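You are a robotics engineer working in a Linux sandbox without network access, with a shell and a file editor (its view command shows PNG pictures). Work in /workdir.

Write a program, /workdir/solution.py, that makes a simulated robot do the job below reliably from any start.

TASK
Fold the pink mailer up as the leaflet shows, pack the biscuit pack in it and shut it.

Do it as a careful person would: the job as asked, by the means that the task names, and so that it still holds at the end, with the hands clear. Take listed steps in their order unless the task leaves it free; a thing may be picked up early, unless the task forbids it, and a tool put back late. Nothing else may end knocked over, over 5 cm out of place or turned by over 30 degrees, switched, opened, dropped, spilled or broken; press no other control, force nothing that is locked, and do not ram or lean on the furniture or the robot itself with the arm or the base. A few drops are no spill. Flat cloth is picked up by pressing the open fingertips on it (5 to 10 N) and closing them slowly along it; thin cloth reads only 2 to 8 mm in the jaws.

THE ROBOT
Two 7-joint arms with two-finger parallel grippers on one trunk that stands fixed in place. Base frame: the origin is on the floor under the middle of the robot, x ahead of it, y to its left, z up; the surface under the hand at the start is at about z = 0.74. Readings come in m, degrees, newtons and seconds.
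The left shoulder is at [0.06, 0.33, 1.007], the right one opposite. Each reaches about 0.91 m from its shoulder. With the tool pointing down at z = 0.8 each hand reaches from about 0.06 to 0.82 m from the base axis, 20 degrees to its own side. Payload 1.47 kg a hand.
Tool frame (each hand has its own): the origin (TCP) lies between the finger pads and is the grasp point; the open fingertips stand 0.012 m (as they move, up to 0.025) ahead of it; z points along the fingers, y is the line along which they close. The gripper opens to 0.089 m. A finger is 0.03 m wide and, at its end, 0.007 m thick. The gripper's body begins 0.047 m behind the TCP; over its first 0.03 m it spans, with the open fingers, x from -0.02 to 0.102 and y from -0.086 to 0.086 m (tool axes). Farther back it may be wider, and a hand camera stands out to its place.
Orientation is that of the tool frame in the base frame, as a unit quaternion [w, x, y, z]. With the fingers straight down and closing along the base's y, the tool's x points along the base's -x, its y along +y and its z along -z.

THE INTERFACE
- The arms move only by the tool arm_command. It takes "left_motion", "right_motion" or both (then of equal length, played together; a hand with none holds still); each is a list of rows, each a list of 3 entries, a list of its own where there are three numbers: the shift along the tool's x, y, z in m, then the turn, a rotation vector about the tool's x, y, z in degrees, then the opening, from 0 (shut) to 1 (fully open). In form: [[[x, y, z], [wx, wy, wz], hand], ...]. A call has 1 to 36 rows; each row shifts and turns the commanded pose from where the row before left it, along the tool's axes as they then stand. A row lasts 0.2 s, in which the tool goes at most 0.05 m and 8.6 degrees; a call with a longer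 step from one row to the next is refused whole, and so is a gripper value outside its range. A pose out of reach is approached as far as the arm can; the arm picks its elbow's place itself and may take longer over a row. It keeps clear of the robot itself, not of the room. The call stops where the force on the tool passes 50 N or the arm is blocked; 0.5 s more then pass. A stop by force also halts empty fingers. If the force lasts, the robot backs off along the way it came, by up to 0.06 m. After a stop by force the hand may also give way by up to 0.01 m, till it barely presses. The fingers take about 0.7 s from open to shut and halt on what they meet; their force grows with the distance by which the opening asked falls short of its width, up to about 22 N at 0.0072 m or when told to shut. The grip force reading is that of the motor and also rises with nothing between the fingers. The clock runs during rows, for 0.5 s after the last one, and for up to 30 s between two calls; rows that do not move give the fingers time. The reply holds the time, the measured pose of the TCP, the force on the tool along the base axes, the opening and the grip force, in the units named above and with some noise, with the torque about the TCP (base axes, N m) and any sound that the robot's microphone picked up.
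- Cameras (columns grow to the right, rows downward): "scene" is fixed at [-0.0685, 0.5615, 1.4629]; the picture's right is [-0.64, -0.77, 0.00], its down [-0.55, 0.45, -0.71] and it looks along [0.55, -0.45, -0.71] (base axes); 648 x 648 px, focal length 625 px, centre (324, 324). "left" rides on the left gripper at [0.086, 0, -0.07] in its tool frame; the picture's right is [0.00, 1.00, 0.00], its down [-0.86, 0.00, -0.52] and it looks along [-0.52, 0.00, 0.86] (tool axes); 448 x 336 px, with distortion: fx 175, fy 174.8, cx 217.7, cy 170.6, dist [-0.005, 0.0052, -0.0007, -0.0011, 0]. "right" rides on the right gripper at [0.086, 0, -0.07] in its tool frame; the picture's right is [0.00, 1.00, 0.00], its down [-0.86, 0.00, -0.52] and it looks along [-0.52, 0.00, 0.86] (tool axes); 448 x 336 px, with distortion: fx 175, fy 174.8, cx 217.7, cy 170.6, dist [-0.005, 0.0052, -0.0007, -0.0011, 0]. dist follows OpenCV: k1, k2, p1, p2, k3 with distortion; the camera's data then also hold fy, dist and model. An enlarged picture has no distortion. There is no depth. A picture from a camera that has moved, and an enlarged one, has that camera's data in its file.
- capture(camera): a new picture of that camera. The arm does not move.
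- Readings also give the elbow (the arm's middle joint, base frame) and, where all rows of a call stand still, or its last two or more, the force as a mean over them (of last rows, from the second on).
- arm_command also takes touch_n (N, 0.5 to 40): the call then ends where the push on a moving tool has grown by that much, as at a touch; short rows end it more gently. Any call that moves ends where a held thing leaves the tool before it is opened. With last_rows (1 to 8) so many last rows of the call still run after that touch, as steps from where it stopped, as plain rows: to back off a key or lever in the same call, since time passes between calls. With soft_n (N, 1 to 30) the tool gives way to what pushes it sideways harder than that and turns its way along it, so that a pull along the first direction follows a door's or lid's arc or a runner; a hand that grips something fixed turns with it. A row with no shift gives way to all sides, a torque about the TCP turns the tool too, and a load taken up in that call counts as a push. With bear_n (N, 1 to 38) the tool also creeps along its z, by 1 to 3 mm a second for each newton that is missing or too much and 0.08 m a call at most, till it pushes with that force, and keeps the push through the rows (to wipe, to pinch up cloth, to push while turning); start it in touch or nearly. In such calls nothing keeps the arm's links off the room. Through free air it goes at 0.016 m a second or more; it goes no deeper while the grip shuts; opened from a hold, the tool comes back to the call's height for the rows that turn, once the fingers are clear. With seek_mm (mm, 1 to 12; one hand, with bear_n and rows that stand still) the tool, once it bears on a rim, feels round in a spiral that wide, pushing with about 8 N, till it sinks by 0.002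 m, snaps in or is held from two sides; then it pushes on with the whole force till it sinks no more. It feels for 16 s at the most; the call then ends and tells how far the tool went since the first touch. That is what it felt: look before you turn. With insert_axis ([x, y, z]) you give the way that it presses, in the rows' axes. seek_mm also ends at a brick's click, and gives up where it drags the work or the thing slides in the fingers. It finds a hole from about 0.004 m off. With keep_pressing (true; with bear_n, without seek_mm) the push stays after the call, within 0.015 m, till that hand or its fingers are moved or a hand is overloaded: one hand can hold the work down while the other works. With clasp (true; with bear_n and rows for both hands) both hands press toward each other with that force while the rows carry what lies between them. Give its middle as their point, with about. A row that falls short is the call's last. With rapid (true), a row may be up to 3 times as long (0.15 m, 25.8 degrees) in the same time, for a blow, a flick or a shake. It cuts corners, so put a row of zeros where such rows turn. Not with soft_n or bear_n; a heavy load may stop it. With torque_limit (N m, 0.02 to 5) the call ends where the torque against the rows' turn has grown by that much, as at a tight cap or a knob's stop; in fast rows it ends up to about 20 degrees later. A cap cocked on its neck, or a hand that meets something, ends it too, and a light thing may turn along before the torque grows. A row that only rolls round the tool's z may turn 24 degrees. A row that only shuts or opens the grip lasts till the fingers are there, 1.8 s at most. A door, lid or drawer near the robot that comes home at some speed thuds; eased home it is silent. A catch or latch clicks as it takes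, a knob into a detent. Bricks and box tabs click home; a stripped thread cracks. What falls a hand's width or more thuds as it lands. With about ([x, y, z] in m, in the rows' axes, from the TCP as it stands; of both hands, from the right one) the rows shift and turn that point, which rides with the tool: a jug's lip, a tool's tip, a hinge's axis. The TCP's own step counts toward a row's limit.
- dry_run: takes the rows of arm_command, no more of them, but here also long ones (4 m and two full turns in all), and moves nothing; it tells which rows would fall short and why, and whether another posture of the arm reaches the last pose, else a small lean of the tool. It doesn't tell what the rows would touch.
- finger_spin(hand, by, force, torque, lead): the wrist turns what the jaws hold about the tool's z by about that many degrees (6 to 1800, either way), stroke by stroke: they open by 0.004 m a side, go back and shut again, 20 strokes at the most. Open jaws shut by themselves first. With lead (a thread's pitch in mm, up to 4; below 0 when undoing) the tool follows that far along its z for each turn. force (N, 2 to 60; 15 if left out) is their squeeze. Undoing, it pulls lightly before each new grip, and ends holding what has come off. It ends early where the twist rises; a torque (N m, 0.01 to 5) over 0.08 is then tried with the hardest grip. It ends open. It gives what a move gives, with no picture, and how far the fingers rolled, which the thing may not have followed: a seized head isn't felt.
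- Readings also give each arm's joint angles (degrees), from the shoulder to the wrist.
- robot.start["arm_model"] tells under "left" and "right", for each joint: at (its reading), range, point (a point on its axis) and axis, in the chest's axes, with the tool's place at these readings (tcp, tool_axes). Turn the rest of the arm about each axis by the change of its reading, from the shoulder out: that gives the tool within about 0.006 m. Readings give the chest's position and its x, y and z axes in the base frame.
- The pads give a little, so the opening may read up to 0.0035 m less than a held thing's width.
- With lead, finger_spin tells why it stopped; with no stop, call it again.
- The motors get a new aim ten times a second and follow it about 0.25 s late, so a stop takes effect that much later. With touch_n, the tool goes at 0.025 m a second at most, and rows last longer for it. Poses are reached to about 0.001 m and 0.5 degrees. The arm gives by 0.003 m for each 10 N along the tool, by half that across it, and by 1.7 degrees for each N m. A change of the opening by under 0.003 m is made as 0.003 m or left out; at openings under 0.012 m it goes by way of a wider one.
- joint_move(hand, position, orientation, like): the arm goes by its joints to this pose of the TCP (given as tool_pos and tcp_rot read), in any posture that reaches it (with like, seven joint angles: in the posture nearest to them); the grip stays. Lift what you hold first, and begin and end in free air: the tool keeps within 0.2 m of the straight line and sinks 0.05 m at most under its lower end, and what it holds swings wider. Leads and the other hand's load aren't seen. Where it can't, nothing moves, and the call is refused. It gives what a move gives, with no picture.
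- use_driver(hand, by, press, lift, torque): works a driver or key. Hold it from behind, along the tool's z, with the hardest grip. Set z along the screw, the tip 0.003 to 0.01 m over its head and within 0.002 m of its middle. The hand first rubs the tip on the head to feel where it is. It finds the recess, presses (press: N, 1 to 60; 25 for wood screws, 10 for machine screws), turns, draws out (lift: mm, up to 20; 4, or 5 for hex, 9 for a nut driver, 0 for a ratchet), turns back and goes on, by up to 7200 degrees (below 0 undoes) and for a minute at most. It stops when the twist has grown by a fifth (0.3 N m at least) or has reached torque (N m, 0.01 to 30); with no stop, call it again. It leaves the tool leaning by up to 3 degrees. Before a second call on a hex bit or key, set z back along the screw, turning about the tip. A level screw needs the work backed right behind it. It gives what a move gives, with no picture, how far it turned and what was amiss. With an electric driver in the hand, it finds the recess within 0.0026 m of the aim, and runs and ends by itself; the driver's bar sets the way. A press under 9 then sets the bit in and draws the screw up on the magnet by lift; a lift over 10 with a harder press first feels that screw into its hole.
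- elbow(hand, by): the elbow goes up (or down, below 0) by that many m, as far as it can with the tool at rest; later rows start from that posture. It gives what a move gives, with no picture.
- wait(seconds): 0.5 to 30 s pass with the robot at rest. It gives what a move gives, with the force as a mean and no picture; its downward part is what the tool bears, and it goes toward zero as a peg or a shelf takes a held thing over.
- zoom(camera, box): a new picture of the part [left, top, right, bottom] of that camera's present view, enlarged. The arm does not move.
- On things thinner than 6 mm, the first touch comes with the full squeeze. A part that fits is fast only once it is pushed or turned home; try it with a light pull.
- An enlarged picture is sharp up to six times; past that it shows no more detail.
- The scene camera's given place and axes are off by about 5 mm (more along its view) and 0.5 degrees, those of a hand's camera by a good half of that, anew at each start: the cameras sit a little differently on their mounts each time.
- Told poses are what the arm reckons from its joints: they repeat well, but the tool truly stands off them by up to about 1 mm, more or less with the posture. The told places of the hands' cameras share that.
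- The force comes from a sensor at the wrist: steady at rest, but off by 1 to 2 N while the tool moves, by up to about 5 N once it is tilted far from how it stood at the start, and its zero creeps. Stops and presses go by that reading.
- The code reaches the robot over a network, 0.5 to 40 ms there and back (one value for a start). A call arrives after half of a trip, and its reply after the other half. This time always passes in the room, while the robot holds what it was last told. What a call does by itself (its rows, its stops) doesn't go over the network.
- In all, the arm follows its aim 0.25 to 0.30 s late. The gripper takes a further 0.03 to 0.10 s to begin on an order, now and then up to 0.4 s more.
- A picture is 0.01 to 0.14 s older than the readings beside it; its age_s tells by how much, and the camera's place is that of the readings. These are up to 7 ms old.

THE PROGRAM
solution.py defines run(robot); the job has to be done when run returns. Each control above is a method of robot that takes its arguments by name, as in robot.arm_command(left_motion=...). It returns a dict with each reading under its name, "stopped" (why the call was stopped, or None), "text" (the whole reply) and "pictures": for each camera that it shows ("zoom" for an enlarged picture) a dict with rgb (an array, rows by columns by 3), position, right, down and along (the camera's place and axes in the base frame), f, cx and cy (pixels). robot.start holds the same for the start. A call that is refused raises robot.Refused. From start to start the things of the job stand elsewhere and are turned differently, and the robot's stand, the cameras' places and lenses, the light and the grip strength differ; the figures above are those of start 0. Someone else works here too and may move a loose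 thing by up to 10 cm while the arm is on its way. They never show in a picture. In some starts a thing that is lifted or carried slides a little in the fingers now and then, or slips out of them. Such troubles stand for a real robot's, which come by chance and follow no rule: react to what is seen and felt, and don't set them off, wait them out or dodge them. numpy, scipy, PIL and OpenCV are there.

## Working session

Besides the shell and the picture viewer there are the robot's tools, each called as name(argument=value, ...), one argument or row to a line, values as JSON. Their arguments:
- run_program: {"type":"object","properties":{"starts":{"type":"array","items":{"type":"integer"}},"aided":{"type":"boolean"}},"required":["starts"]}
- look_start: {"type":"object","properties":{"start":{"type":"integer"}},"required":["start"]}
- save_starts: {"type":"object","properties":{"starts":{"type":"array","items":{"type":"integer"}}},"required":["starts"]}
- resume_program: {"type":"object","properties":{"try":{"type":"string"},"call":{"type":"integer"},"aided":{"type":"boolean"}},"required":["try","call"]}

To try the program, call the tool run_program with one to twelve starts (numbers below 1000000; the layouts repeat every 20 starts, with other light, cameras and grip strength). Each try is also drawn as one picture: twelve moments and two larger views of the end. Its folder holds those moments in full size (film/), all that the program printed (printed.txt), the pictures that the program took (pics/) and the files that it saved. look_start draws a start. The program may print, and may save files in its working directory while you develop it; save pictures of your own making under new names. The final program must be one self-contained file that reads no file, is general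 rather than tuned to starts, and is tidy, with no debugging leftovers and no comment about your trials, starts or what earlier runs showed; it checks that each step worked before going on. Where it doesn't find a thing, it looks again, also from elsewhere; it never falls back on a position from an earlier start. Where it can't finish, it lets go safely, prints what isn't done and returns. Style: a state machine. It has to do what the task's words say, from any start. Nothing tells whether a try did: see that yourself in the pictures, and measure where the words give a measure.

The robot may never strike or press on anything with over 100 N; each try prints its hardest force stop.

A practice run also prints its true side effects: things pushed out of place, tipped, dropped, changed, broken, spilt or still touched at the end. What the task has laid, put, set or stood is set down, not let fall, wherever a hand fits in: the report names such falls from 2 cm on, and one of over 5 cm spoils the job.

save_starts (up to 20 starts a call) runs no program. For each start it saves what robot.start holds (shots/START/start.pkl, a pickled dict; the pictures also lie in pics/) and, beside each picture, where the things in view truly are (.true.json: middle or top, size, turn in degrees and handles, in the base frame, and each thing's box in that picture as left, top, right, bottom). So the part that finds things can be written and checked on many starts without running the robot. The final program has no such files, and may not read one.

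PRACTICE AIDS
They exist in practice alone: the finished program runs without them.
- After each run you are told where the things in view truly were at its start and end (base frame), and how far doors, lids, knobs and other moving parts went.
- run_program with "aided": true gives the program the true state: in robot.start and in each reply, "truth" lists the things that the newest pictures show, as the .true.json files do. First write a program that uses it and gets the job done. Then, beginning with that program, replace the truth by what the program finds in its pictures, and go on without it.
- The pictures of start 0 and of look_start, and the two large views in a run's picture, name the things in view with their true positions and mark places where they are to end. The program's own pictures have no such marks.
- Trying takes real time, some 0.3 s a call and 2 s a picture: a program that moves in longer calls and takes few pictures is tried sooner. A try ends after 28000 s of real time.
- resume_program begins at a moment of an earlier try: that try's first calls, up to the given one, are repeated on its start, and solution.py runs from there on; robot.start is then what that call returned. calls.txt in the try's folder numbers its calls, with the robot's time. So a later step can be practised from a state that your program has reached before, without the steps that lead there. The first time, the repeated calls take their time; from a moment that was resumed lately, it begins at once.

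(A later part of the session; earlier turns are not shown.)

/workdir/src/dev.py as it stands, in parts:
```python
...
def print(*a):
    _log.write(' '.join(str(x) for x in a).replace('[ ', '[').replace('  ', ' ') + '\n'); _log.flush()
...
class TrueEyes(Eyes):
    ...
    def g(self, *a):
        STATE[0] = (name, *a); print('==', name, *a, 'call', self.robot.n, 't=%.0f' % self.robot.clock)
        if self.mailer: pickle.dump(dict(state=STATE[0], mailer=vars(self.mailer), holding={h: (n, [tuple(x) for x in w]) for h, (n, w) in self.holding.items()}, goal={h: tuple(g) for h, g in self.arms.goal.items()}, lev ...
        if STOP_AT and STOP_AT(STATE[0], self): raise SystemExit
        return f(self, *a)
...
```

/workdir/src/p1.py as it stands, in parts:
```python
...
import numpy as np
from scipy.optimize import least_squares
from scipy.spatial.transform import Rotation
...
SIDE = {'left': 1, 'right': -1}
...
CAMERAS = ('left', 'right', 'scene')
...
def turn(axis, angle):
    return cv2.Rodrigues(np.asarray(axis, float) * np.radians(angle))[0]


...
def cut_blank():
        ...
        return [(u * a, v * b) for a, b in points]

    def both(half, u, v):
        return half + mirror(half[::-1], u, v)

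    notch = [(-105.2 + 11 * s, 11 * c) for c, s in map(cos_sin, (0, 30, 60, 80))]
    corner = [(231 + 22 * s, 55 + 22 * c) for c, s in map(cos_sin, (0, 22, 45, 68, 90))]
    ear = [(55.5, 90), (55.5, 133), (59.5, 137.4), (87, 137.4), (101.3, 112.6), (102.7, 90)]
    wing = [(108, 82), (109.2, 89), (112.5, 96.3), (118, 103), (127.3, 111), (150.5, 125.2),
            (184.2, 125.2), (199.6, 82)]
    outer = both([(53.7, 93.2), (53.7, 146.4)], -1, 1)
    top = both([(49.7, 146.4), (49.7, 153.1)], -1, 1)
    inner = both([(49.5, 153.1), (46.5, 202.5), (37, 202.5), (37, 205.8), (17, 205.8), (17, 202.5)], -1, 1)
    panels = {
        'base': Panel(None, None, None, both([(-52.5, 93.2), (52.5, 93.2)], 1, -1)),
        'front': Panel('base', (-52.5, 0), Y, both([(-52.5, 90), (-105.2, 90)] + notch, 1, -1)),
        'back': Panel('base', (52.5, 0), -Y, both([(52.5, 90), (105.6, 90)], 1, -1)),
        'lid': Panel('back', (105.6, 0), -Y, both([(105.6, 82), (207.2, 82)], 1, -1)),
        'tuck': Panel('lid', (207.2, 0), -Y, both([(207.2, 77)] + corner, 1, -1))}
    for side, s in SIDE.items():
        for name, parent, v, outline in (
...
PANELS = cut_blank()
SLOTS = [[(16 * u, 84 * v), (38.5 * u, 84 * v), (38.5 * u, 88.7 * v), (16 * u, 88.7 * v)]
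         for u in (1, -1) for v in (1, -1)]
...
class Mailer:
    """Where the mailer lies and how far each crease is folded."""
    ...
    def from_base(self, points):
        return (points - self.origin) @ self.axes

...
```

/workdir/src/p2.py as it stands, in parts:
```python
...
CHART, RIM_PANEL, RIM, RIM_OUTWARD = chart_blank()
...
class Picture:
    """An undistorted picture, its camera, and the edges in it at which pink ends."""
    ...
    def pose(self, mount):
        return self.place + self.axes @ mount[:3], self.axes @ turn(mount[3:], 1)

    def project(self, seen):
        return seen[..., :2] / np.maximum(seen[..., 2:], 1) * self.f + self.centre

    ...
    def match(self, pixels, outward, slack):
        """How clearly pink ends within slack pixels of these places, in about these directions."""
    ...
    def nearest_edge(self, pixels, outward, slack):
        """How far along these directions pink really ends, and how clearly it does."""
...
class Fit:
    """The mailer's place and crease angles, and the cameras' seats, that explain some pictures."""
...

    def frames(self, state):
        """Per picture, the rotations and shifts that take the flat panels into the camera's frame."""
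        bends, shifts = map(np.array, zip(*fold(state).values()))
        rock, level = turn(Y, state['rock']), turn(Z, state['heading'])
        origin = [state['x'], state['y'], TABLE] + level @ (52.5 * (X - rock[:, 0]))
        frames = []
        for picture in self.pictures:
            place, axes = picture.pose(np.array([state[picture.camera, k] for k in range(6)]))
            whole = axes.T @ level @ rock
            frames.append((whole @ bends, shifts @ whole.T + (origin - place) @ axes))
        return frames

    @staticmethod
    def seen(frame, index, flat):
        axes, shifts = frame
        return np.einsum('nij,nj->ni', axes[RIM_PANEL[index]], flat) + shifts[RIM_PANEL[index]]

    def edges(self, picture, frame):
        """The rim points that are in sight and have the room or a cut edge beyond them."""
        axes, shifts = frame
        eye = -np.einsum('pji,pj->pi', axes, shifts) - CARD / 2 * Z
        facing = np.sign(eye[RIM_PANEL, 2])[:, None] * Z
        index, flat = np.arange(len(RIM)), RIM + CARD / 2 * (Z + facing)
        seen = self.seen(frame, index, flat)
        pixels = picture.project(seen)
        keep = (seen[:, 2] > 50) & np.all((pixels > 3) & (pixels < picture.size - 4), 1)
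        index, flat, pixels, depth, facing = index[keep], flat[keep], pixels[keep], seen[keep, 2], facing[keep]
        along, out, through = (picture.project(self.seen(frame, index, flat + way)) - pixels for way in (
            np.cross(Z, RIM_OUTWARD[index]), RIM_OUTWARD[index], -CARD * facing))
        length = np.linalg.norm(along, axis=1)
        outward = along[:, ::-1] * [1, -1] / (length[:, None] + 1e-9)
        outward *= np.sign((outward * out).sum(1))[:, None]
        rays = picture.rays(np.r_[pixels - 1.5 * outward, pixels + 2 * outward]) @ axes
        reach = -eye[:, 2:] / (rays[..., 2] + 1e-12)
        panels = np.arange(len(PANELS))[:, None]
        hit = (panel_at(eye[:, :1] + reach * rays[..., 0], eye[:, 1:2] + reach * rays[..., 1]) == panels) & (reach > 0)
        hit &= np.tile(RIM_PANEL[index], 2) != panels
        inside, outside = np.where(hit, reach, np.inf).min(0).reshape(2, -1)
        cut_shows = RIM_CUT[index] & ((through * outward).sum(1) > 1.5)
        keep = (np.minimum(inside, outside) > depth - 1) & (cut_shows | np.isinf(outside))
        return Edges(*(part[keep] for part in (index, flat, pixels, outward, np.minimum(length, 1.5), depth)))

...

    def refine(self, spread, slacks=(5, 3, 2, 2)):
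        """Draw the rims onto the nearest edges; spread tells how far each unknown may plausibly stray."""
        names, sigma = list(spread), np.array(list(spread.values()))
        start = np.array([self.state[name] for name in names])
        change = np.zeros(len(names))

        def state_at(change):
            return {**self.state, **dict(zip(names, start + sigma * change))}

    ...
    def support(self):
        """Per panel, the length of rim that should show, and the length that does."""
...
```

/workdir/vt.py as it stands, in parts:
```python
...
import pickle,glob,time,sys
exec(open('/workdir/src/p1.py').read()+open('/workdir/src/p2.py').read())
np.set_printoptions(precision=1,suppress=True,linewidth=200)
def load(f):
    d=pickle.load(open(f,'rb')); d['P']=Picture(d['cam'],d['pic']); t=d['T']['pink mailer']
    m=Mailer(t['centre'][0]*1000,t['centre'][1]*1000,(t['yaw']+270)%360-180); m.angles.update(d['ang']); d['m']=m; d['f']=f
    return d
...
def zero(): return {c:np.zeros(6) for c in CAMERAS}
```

View /workdir/v/a.png

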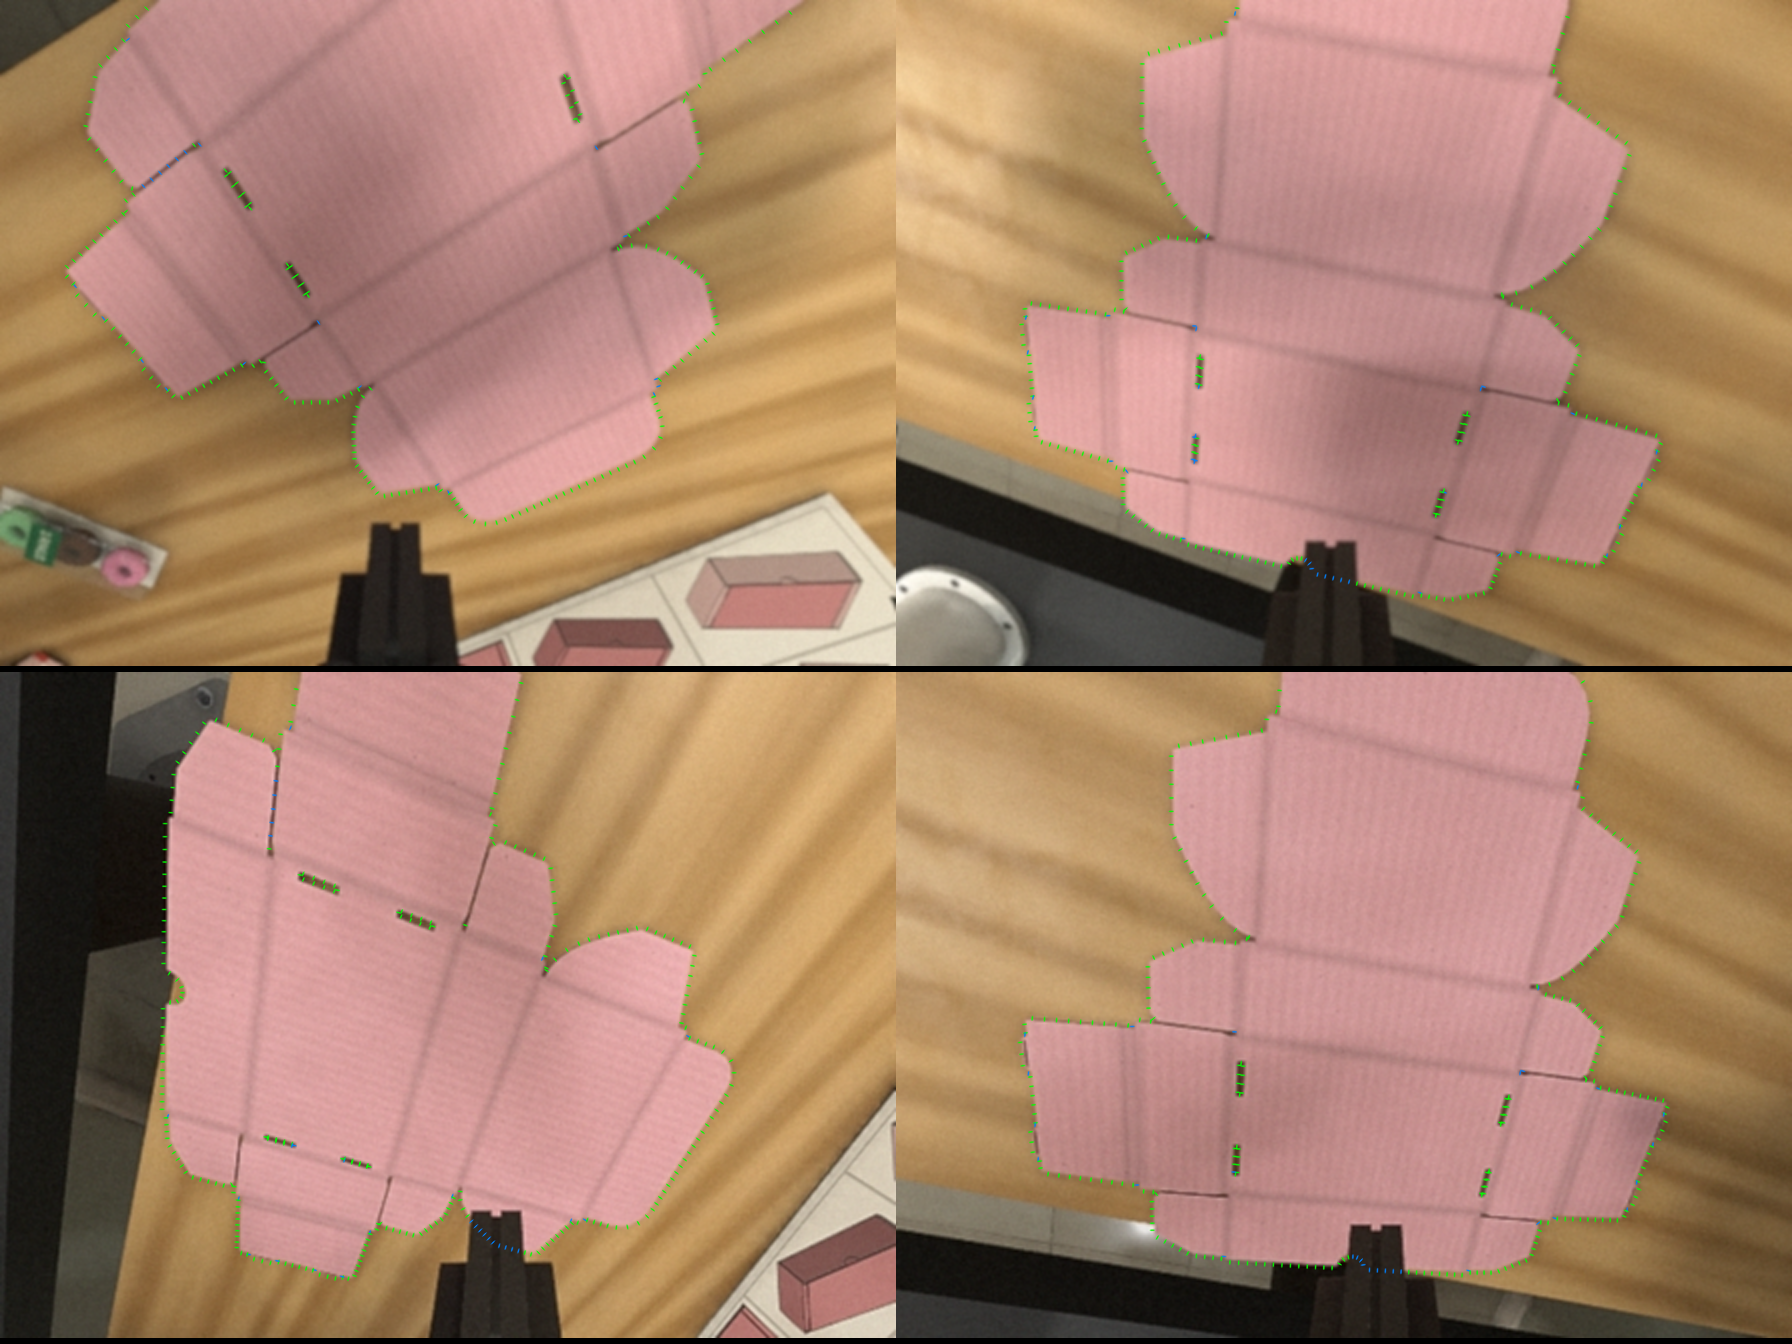

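```bash
cd /workdir && export OMP_NUM_THREADS=1 && cat > /tmp/a.py <<'E'
exec(open('/workdir/vt.py').read())
acc=[[] for _ in RIM]
for r in sorted(glob.glob('runs/051_*')+glob.glob('runs/048_*')+glob.glob('runs/045_*')):
    D=[load(f) for f in sorted(glob.glob(r+'/v*.pkl'))[:4]]
    print(r,[ (d['cam'],d['state'][0],d['pic']['f'],d['pic']['cx']) for d in D][:4:2])
    best=[]
    for k in (.98,.99,1,1.01,1.02):
        for d in D: d['P'].f=d['pic']['f']*k
        fit=Fit([d['P'] for d in D],D[0]['m'],zero())
        sp=dict(x=10,y=10,heading=3); sp.update({(c,k):5 if k<3 else .6 for c in SIDE for k in range(6)})
        fit.refine(sp,(8,6,4,3,2,2)); s=fit.state
        rr={'left':[],'right':[]}
        for p,fr in zip(fit.pictures,fit.frames(s)):
            e=fit.edges(p,fr); g,c=p.nearest_edge(e.pixels,e.outward,2); rr[p.camera]+=list(abs(g[c>.5]))
            if k==1:
                out=((p.project(fit.seen(fr,e.index,e.flat+RIM_OUTWARD[e.index]))-e.pixels)*e.outward).sum(1)
                for i,gg,cc,o in zip(e.index,g,c,out):
                    if cc>.5 and o>.5: acc[i].append(gg/o)
        best.append('%.3f/%.3f z%.1f/%.1f'%(np.mean(rr['left']),np.mean(rr['right']),s['left',2],s['right',2]))
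    print('  ',best)
import matplotlib; matplotlib.use('Agg'); import matplotlib.pyplot as plt
plt.figure(figsize=(18,15))
for i,a in enumerate(acc):
    if len(a)>4: m=np.median(a); p=RIM[i]; q=p+RIM_OUTWARD[i]*m*10; plt.plot([p[1],q[1]],[p[0],q[0]],'r' if m>0 else 'b')
for P in PANELS.values(): o=np.array(P.outline+P.outline[:1]); plt.plot(o[:,1],o[:,0],'k',lw=.5)
plt.axis('equal'); plt.tight_layout(); plt.savefig('v/a.png',dpi=90)
E
python /tmp/a.py
```

```text
runs/045_start0 [('right', 'survey', 173.0, 219.3), ('left', 'survey', 173.0, 219.3)]
   ['0.256/0.315 z6.9/7.5', '0.237/0.291 z4.0/4.7', '0.245/0.281 z1.0/1.9', '0.266/0.278 z-1.9/-1.0', '0.301/0.293 z-4.9/-3.8']
runs/045_start8 [('right', 'survey', 173.0, 219.3), ('left', 'survey', 173.0, 219.3)]
   ['0.282/0.286 z10.7/8.3', '0.254/0.256 z7.8/5.4', '0.246/0.234 z4.8/2.6', '0.257/0.232 z1.9/-0.2', '0.281/0.243 z-1.0/-3.1']
runs/048_start1 [('right', 'survey', 173.0, 219.3), ('left', 'survey', 173.0, 219.3)]
   ['0.269/0.271 z10.1/9.7', '0.260/0.245 z7.1/6.8', '0.272/0.230 z4.2/3.9', '0.300/0.230 z1.3/1.1', '0.335/0.242 z-1.5/-1.7']
runs/048_start8 [('right', 'survey', 173.0, 219.3), ('left', 'survey', 173.0, 219.3)]
   ['0.283/0.282 z10.6/8.2', '0.258/0.255 z7.6/5.4', '0.251/0.242 z4.7/2.6', '0.272/0.242 z1.8/-0.3', '0.304/0.261 z-1.1/-3.1']
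runs/051_start26 [('right', 'survey', 238.9, 202.5), ('left', 'survey', 244.6, 248.9)]
   ['0.340/0.348 z13.3/6.6', '0.322/0.315 z10.3/3.7', '0.327/0.310 z7.4/0.8', '0.354/0.323 z4.4/-2.2', '0.406/0.355 z1.5/-5.1']
runs/051_start33 [('right', 'survey', 238.2, 200.5), ('left', 'survey', 244.6, 250.2)]
   ['0.349/0.299 z10.0/9.7', '0.332/0.272 z6.9/6.8', '0.343/0.260 z3.9/3.9', '0.363/0.262 z0.8/1.0', '0.392/0.283 z-2.2/-1.9']
runs/051_start39 [('right', 'survey', 238.9, 201.1), ('left', 'survey', 243.5, 250.9)]
   ['0.288/0.303 z13.4/10.4', '0.242/0.265 z10.5/7.5', '0.231/0.238 z7.5/4.6', '0.259/0.233 z4.5/1.7', '0.310/0.260 z1.6/-1.2']
runs/051_start44 [('right', 'survey', 238.9, 201.1), ('left', 'survey', 244.6, 247.5)]
   ['0.333/0.273 z8.8/4.7', '0.311/0.236 z5.8/1.7', '0.298/0.218 z2.8/-1.3', '0.317/0.218 z-0.2/-4.3', '0.356/0.248 z-3.1/-7.2']
runs/051_start52 [('right', 'survey', 238.2, 201.9), ('left', 'survey', 244.6, 250.2)]
   ['0.350/0.417 z7.6/8.3', '0.323/0.390 z4.6/5.4', '0.325/0.376 z1.6/2.6', '0.344/0.377 z-1.4/-0.3', '0.382/0.393 z-4.4/-3.2']
runs/051_start67 [('right', 'survey', 238.9, 202.5), ('left', 'survey', 244.6, 250.2)]
   ['0.304/0.397 z6.7/6.4', '0.274/0.356 z3.6/3.5', '0.276/0.321 z0.6/0.5', '0.294/0.307 z-2.4/-2.5', '0.337/0.311 z-5.4/-5.4']Traceback (most recent call last):
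  File "/tmp/a.py", line 21, in <module>
    import matplotlib; matplotlib.use('Agg'); import matplotlib.pyplot as plt
    ^^^^^^^^^^^^^^^^^
ModuleNotFoundError: No module named 'matplotlib'
```

View /workdir/v/a.png

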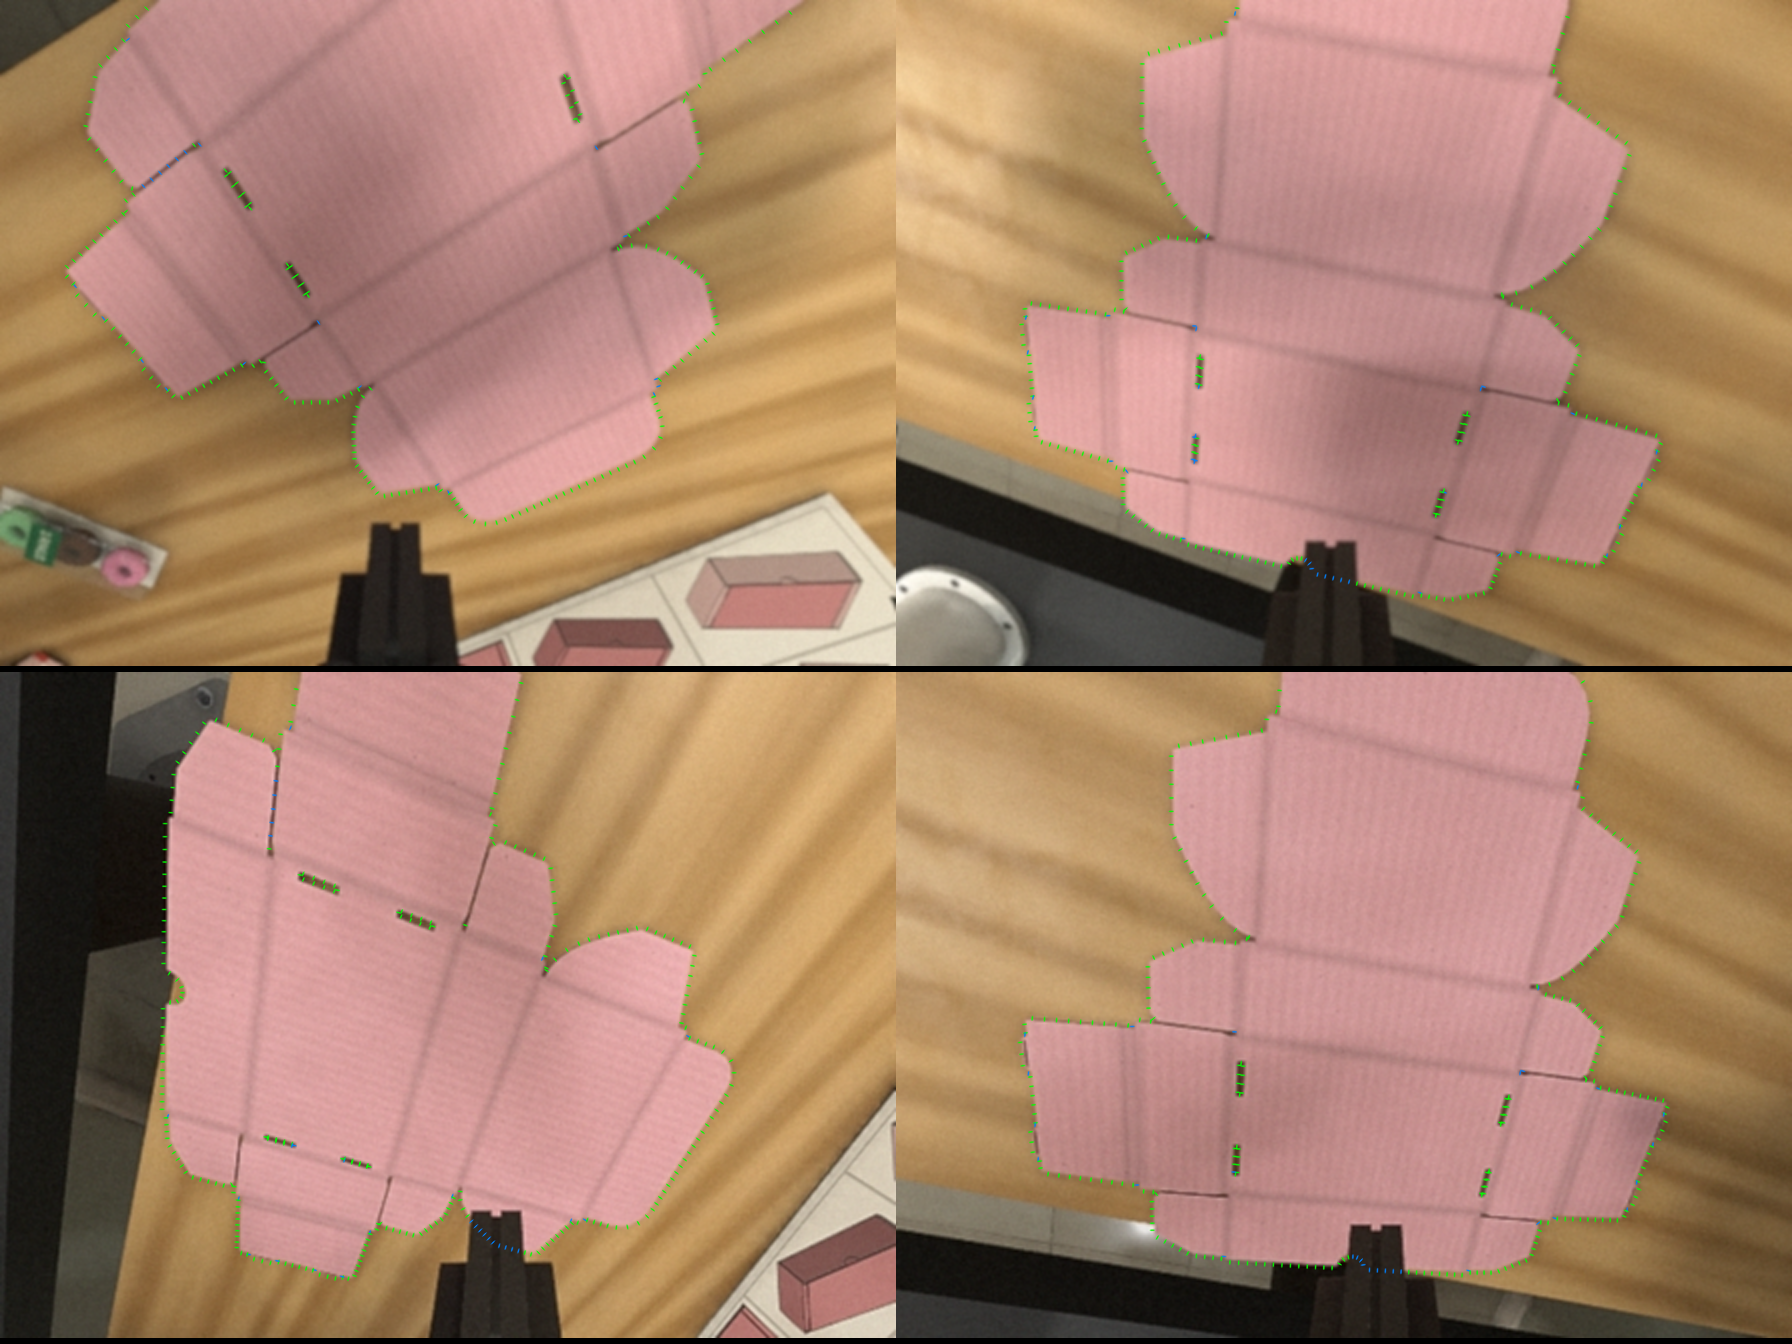

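```bash
cd /workdir && export OMP_NUM_THREADS=1 && python - <<'E'
s=open('/tmp/a.py').read()
s=s[:s.index('import matplotlib')].replace('(.98,.99,1,1.01,1.02)','(1,)').replace("    print(r,[","    0 and print(r,[")+'''
im=np.full((1500,1750,3),255,np.uint8); T=lambda p:(int(875-p[1]*4),int(1040-p[0]*4))
for P in PANELS.values(): cv2.polylines(im,[np.array([T(p) for p in P.outline])],True,(0,0,0),1)
for i,a in enumerate(acc):
    if len(a)>4: m=np.median(a); p=RIM[i]; q=p+RIM_OUTWARD[i]*m*10; cv2.line(im,T(p),T(q),(0,0,255) if m>0 else (255,0,0),2)
cv2.line(im,(50,50),(90,50),(0,0,0),3); cv2.putText(im,'1mm',(50,40),0,.7,(0,0,0)); cv2.imwrite('v/a.png',im)
'''
open('/tmp/a.py','w').write(s)
E
python /tmp/a.py
```

```text
   ['0.245/0.281 z1.0/1.9']
   ['0.246/0.234 z4.8/2.6']
   ['0.272/0.230 z4.2/3.9']
   ['0.251/0.242 z4.7/2.6']
   ['0.327/0.310 z7.4/0.8']
   ['0.343/0.260 z3.9/3.9']
   ['0.231/0.238 z7.5/4.6']
   ['0.298/0.218 z2.8/-1.3']
   ['0.325/0.376 z1.6/2.6']
   ['0.276/0.321 z0.6/0.5']
```

View /workdir/v/a.png

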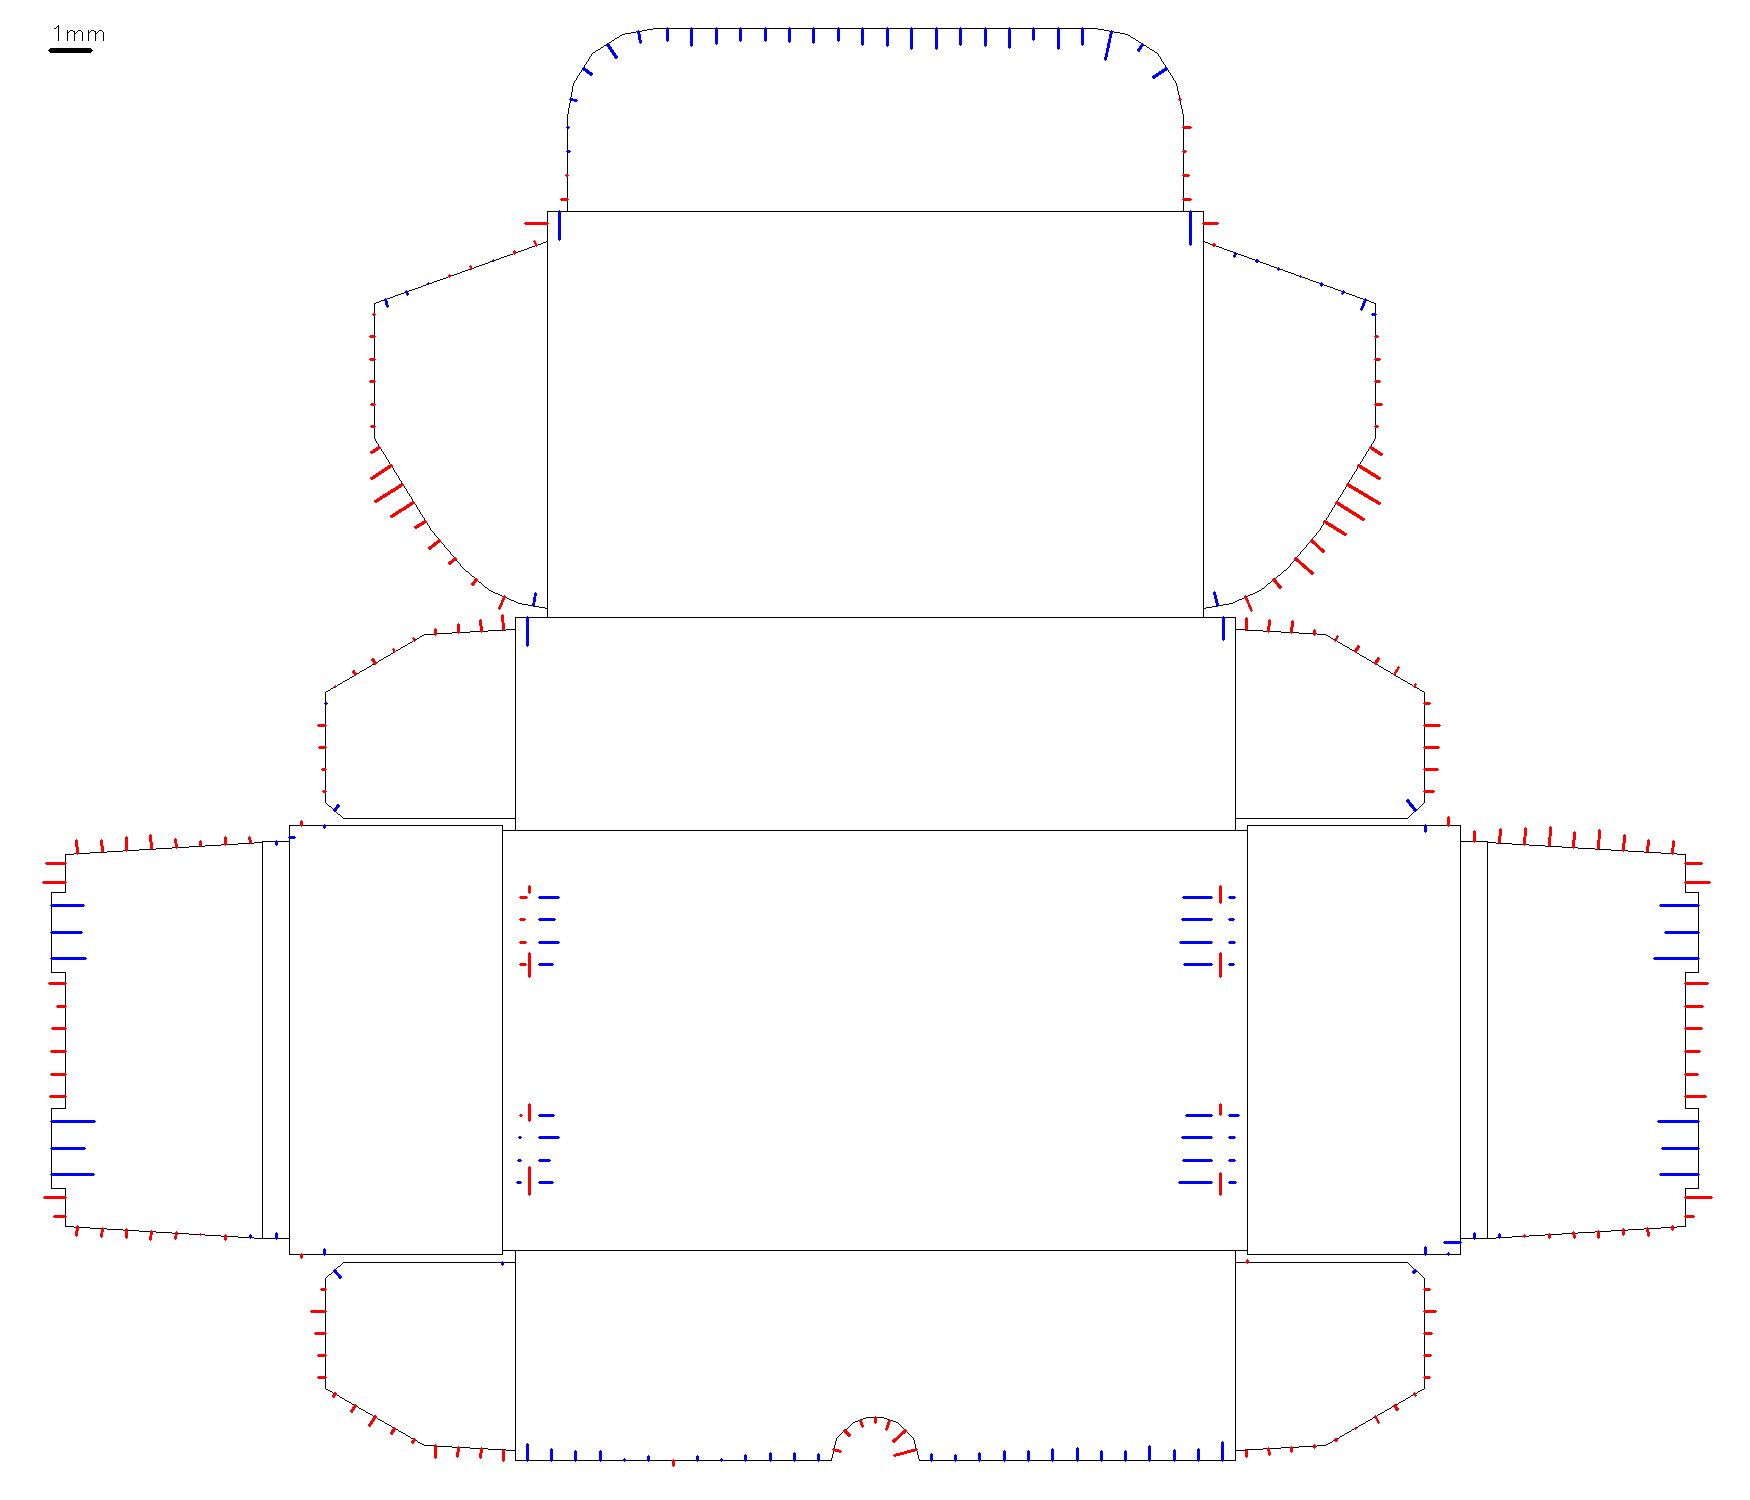

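```bash
cd /workdir && export OMP_NUM_THREADS=1 && cat > /tmp/a.py <<'E'
exec(open('/workdir/vt.py').read())
import json
piv={}
for s in range(20):
    t=json.load(open(glob.glob(f'shots/{s}/pics/*scene*.true.json')[0])); t=t['things'] if isinstance(t,dict) else t
    T={x['name']:x for x in t}; m=T['pink mailer']; M=Mailer(m['centre'][0]*1000,m['centre'][1]*1000,m['yaw']+90)
    for n,x in T.items():
        if 'pivot' in x: piv.setdefault(n,[]).append(np.r_[M.from_base(np.array(x['pivot'])*1000),M.from_base(np.array(x['centre'])*1000)])
for n,v in piv.items(): print(n,len(v),np.mean(v,0))
for r in sorted(glob.glob('runs/051_*')+glob.glob('runs/048_*')):
    D=[load(f) for f in sorted(glob.glob(r+'/v*.pkl'))[:6]]
    best=[]
    for dz in (-1.5,0,1.5,3,4.5):
        TABLE=740+dz
        fit=Fit([d['P'] for d in D],D[0]['m'],zero())
        sp=dict(x=10,y=10,heading=3); sp.update({(c,k):5 if k<3 else .6 for c in SIDE for k in range(6)})
        fit.refine(sp,(8,6,4,3,2,2)); s=fit.state
        rr=[]
        for p,fr in zip(fit.pictures,fit.frames(s)):
            e=fit.edges(p,fr); g,c=p.nearest_edge(e.pixels,e.outward,3); rr.append(np.mean(abs(g[c>.5])))
        best.append('%.2f %.2f %.2f z%.1f/%.1f'%(np.mean(rr[:4]),rr[4],rr[5],s['left',2],s['right',2]))
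    print('  ',best)
E
python /tmp/a.py
```

```text
pink mailer right inner wall 20 [   0.1 -153.     1.     0.2 -179.1    1. ]
pink mailer right back ear 19 [  79.8  -89.8    1.    77.8 -112.6    1. ]
pink mailer right lid wing 16 [ 154.9  -81.8    1.   157.4 -100.9    1. ]
pink mailer right wall top 18 [   0.1 -146.4    1.     0.  -149.7    1. ]
pink mailer right outer wall 16 [   0.3  -93.3    1.     0.2 -119.9    1. ]
pink mailer left wall top 20 [ -0.1 146.4   1.    0.  149.8   1. ]
pink mailer left inner wall 19 [  0.  153.1   1.   -0.  179.1   1. ]
pink mailer left outer wall 20 [  0.1  93.3   1.   -0.1 120.1   1. ]
pink mailer left back ear 20 [ 79.6  89.9   1.   77.6 112.8   1. ]
pink mailer left front ear 16 [-79.8  89.9   1.  -77.7 112.6   1. ]
pink mailer right front ear 7 [ -79.7  -90.1    1.   -77.4 -112.9    1. ]
pink mailer left lid wing 18 [154.8  82.1   1.  157.3 101.2   1. ]
pink mailer lid 16 [105.6  -0.    1.  156.6   0.1   1. ]
pink mailer front wall 5 [-52.7  -0.1   1.  -78.9  -0.    1. ]
pink mailer back wall 18 [52.5  0.1  1.  79.1 -0.1  1. ]
pink mailer tuck flap 10 [207.2   0.3   1.  230.2   0.2   1. ]
   ['0.28 0.49 0.38 z5.1/4.9', '0.30 0.57 0.41 z3.7/3.6', '0.33 0.66 0.43 z2.3/2.2', '0.36 0.79 0.46 z0.9/0.9', '0.40 0.93 0.48 z-0.4/-0.4']
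   ['0.28 0.42 0.36 z6.1/3.6', '0.28 0.44 0.38 z4.7/2.3', '0.29 0.50 0.41 z3.3/1.0', '0.31 0.60 0.44 z1.9/-0.4', '0.35 0.70 0.47 z0.5/-1.7']
   ['0.33 0.45 0.47 z8.8/1.8', '0.35 0.50 0.51 z7.4/0.4', '0.39 0.61 0.55 z6.0/-0.9', '0.44 0.75 0.60 z4.7/-2.2', '0.48 0.88 0.62 z3.3/-3.5']
   ['0.36 0.38 0.39 z5.1/5.1', '0.36 0.41 0.44 z3.7/3.7', '0.38 0.54 0.48 z2.3/2.4', '0.40 0.68 0.53 z0.9/1.1', '0.44 0.83 0.57 z-0.5/-0.2']
   ['0.27 0.66 0.53 z8.9/5.6', '0.27 0.61 0.58 z7.6/4.3', '0.27 0.72 0.62 z6.3/2.9', '0.28 0.94 0.69 z5.0/1.5', '0.32 1.15 0.73 z3.7/0.2']
   ['0.30 0.61 0.46 z4.1/-0.3', '0.29 0.73 0.51 z2.8/-1.6', '0.30 0.97 0.55 z1.5/-2.9', '0.31 1.23 0.59 z0.2/-4.3', '0.35 1.43 0.64 z-1.0/-5.6']
   ['0.46 0.48 0.45 z3.1/3.9', '0.44 0.45 0.50 z1.6/2.4', '0.45 0.57 0.56 z0.3/1.0', '0.46 0.74 0.61 z-1.1/-0.3', '0.50 0.93 0.68 z-2.5/-1.6']
   ['0.38 0.71 0.65 z2.1/1.2', '0.38 0.89 0.71 z0.8/-0.2', '0.40 1.07 0.75 z-0.5/-1.5', '0.43 1.25 0.81 z-1.8/-2.8', '0.47 1.39 0.83 z-3.0/-4.1']
```

```bash
cd /workdir && export OMP_NUM_THREADS=1 && python - <<'E'
s=open('src/p1.py').read()
s=s.replace("""(127.3, 111), (150.5, 125.2),
            (184.2, 125.2), (199.6, 82)]""","""(127.2, 111.2), (138.3, 118.8),
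            (150.5, 125.3), (184.1, 125.3), (199.6, 82)]""")
s=s.replace("[(49.5, 153.1), (46.5, 202.5), (37, 202.5), (37, 205.8), (17, 205.8), (17, 202.5)]","[(49.6, 153.1), (46.7, 202.8), (37, 202.8), (37, 205.1), (17, 205.1), (17, 202.8)]")
s=s.replace("(16 * u, 84 * v), (38.5 * u, 84 * v)","(16.4 * u, 83.6 * v), (38.1 * u, 83.6 * v)").replace("(38.5 * u, 88.7 * v), (16 * u, 88.7 * v)","(38.1 * u, 88.7 * v), (16.4 * u, 88.7 * v)")
open('src/p1.py','w').write(s)
s=open('src/p2.py').read()
s=s.replace("def edges(self, picture, frame):","def edges(self, picture, frame, margin=3):").replace("(pixels > 3) & (pixels < picture.size - 4)","(pixels > margin) & (pixels < picture.size - 1 - margin)")
s=s.replace('''    def refine(self''','''    def slide(self, reach, swing, step, slack):
        """The best few shifts and turns of the whole mailer, as changes to the state."""
        s = self.state
        grid = np.arange(-reach, reach + 1, step)
        shifts = np.array([(s['x'] + x, s['y'] + y, 0) for x in grid for y in grid])
        twists = np.linspace(-swing, swing, 2 * round(2.5 * swing / step) + 1)
        scores = np.zeros((len(twists), len(shifts)))
        for picture, frame in zip(self.pictures, self.frames(s)):
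            edges = self.edges(picture, frame, -500)
            place, axes = picture.pose(self.mount(s, picture.camera))
            points = self.seen(frame, edges.index, edges.flat) @ axes.T + place - [s['x'], s['y'], 0]
            beyond = np.c_[edges.outward, np.zeros(len(points))] @ axes.T
            for row, twist in zip(scores, twists):
                pixels = picture.project((shifts - place)[:, None] @ axes + points @ turn(Z, twist).T @ axes)
                outward = beyond @ turn(Z, twist).T @ axes
                row += picture.match(pixels, outward, slack) @ edges.length
        peaks = np.argwhere(scores == maximum_filter(scores.reshape(len(twists), len(grid), -1), 5).reshape(scores.shape))
        return [dict(x=shifts[k, 0], y=shifts[k, 1], heading=s['heading'] + twists[n])
                for n, k in sorted(peaks, key=lambda peak: -scores[tuple(peak)])[:3]]

    def refine(self''')
s=s.replace("picture.pose(np.array([state[picture.camera, k] for k in range(6)]))","picture.pose(self.mount(state, picture.camera))")
s=s.replace('''    def frames(self, state):''','''    @staticmethod
    def mount(state, camera):
        return np.array([state[camera, k] for k in range(6)])

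    def frames(self, state):''')
open('src/p2.py','w').write(s)
s=open('src/p1.py').read()
s=s.replace("from scipy.optimize","from scipy.ndimage import maximum_filter\nfrom scipy.optimize")
open('src/p1.py','w').write(s)
E
cat > /tmp/a.py <<'E'
exec(open('/workdir/vt.py').read())
import json
ims=[]
for s in range(20):
    st=pickle.load(open(f'shots/{s}/start.pkl','rb'))
    t=json.load(open(glob.glob(f'shots/{s}/pics/*scene*.true.json')[0])); t=t['things'] if isinstance(t,dict) else t
    T={x['name']:x for x in t}; m=T['pink mailer']; true=np.array([m['centre'][0]*1000,m['centre'][1]*1000,m['yaw']+90])
    o=[]
    for cams in (CAMERAS,('scene',)):
      t0=time.time(); fit=Fit([Picture(c,st['pictures'][c]) for c in cams],Mailer(380,130,0),zero()); base=fit.state
      sp=dict(x=20,y=20,heading=5); sp.update({(c,k):4 if k<3 else .4 for c in CAMERAS for k in range(6)})
      for ch in fit.slide(240,60,12,6):
        fit.state={**base,**ch}; fit.refine(sp,(8,6,4,3,2)); due,sh=fit.support(); z=fit.state
        o.append('%s %.0f/%.0f'%(np.array([z['x'],z['y'],z['heading']])-true,sh.sum(),due.sum()))
      o.append('%.1fs'%(time.time()-t0))
    print(s,o[:2],o[3],o[4:6])
E
python /tmp/a.py
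```

```text
0 ['[-0.3  0.8  0.1] 2194/2577', '[226.5  32.6 -27.8] 134/2247'] 2.1s ['[-0.6  0.  -0.1] 804/1081', '[233.4  25.5 -31.9] 75/902']
1 ['[0.  2.1 0.3] 2411/2665', '[ 49.1 -53.2  36.4] 149/2642'] 1.9s ['[-3.1 10.4  0.3] 1023/1108', '[ -3.4  58.2 -15.5] 67/1132']
2 ['[-3.3  3.8 -0. ] 2013/2303', '[ 47.6  63.6 -40. ] 153/2293'] 2.0s ['[-3.4 15.1  0.1] 791/868', '[ 16.2 -90.3  39.7] 49/824']
3 ['[ 0.2 -0.1  0.3] 2945/3197', '[ 35.2  70.6 -39.7] 170/3186'] 1.9s ['[-8.9 -1.4 -0.4] 1347/1468', '[  2.6  43.2 -28.5] 65/1578']
4 ['[-4.3 -3.7  0.1] 2551/2739', '[ 24.5  75.6 -39.7] 180/2588'] 1.9s ['[-8.5 -7.3  0.1] 1009/1066', '[ 22.5  63.1 -40.1] 82/1036']
5 ['[-3.1  2.6 -0.3] 2266/2680', '[ 38.4  73.3 -44.7] 156/2678'] 1.8s ['[-15.1   3.3  -0.7] 869/1099', '[ 33.   82.4 -45.9] 91/1155']
6 ['[ 1.1 -0.3 -0.4] 2231/2444', '[ 27.8 -75.1  39.7] 147/2506'] 1.9s ['[-2.3 -0.5 -0.4] 1065/1157', '[-17.8  50.4 -28.2] 85/1162']
7 ['[1.4 3.1 0.3] 2153/2264', '[198.  105.6 -19.8] 155/2052'] 1.9s ['[-1.7  3.7  0.1] 1100/1136', '[ 36.3 -77.1  39.6] 51/1055']
8 ['[-1.7  0.9  0.1] 2239/2572', '[ 31.7  72.3 -39.8] 176/2590'] 1.8s ['[-8.2  5.7 -0.1] 951/1144', '[ 14.5  81.2 -39.4] 63/1194']
9 ['[ 0.2 -0.9  0.2] 2429/2606', '[ 11.7   4.1 -65.1] 239/2537'] 1.7s ['[7.4 0.6 0.3] 1254/1305', '[  32.3 -116.    11.9] 85/1225']
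10 ['[ 0.5 -1.6 -0.3] 2216/2330', '[221.7 -64.5  23.7] 152/2685'] 1.7s ['[-0.6 -4.2 -0. ] 1153/1192', '[ 52.6 -73.9  41.6] 74/1215']
11 ['[-0.8  1.4  0.6] 2433/2685', '[ 27.1 -69.   38.1] 184/2731'] 1.7s ['[-4.2  4.3  0.4] 1066/1159', '[ 22.2 -71.4  38.7] 67/1089']
12 ['[-1.7  0.4 -0.5] 2557/2812', '[233.   22.8 -31.8] 201/2891'] 1.8s ['[-4.5  3.8 -0.6] 1422/1565', '[  3.4 -53.8  15.3] 92/1412']
13 ['[-1.   4.1  0. ] 2390/2707', '[ 30.2 -48.3  30.9] 202/2738'] 2.1s ['[-6.5  9.3  0.1] 962/1146', '[ 33.  -56.   33.8] 78/1110']
14 ['[-2.9 -1.8 -0.1] 2496/2745', '[ 54.2 -70.5  42.7] 153/2793'] 1.9s ['[-6.9 -2.5 -0.1] 1162/1213', '[  5.4   5.  -65.9] 78/1180']
15 ['[ 1.1  6.3 -0.2] 2589/2858', '[ 24.5  74.8 -37.2] 172/2901'] 2.0s ['[ 1.7  8.6 -0.3] 1043/1133', '[ 18.8  57.4 -14.9] 93/1167']
16 ['[ 2.5 -2.7  0.3] 2396/2571', '[ 218.3 -108.1   29.5] 128/2450'] 1.9s ['[  3.9 -10.1   0.5] 1128/1162', '[  6.2 -11.1  65.9] 116/1166']
17 ['[1.2 0.9 0.2] 2347/2569', '[ 199.3 -106.4   24.5] 152/2518'] 1.9s ['[6.7 1.4 0.6] 1172/1242', '[ 45.   48.  -29.7] 60/1414']
18 ['[-0.4  3.4  0.1] 2437/2596', '[234.3  59.5 -68.6] 155/2982'] 1.8s ['[-3.5  7.9 -0.1] 1381/1502', '[ 16.   45.1 -37. ] 125/1583']
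19 ['[-1.6 -2.   0. ] 2225/2506', '[ 15.8  53.4 -32.4] 125/2550'] 1.8s ['[-3.5 -3.6 -0.1] 1004/1058', '[ 41.8  87.7 -45.1] 58/1003']
```

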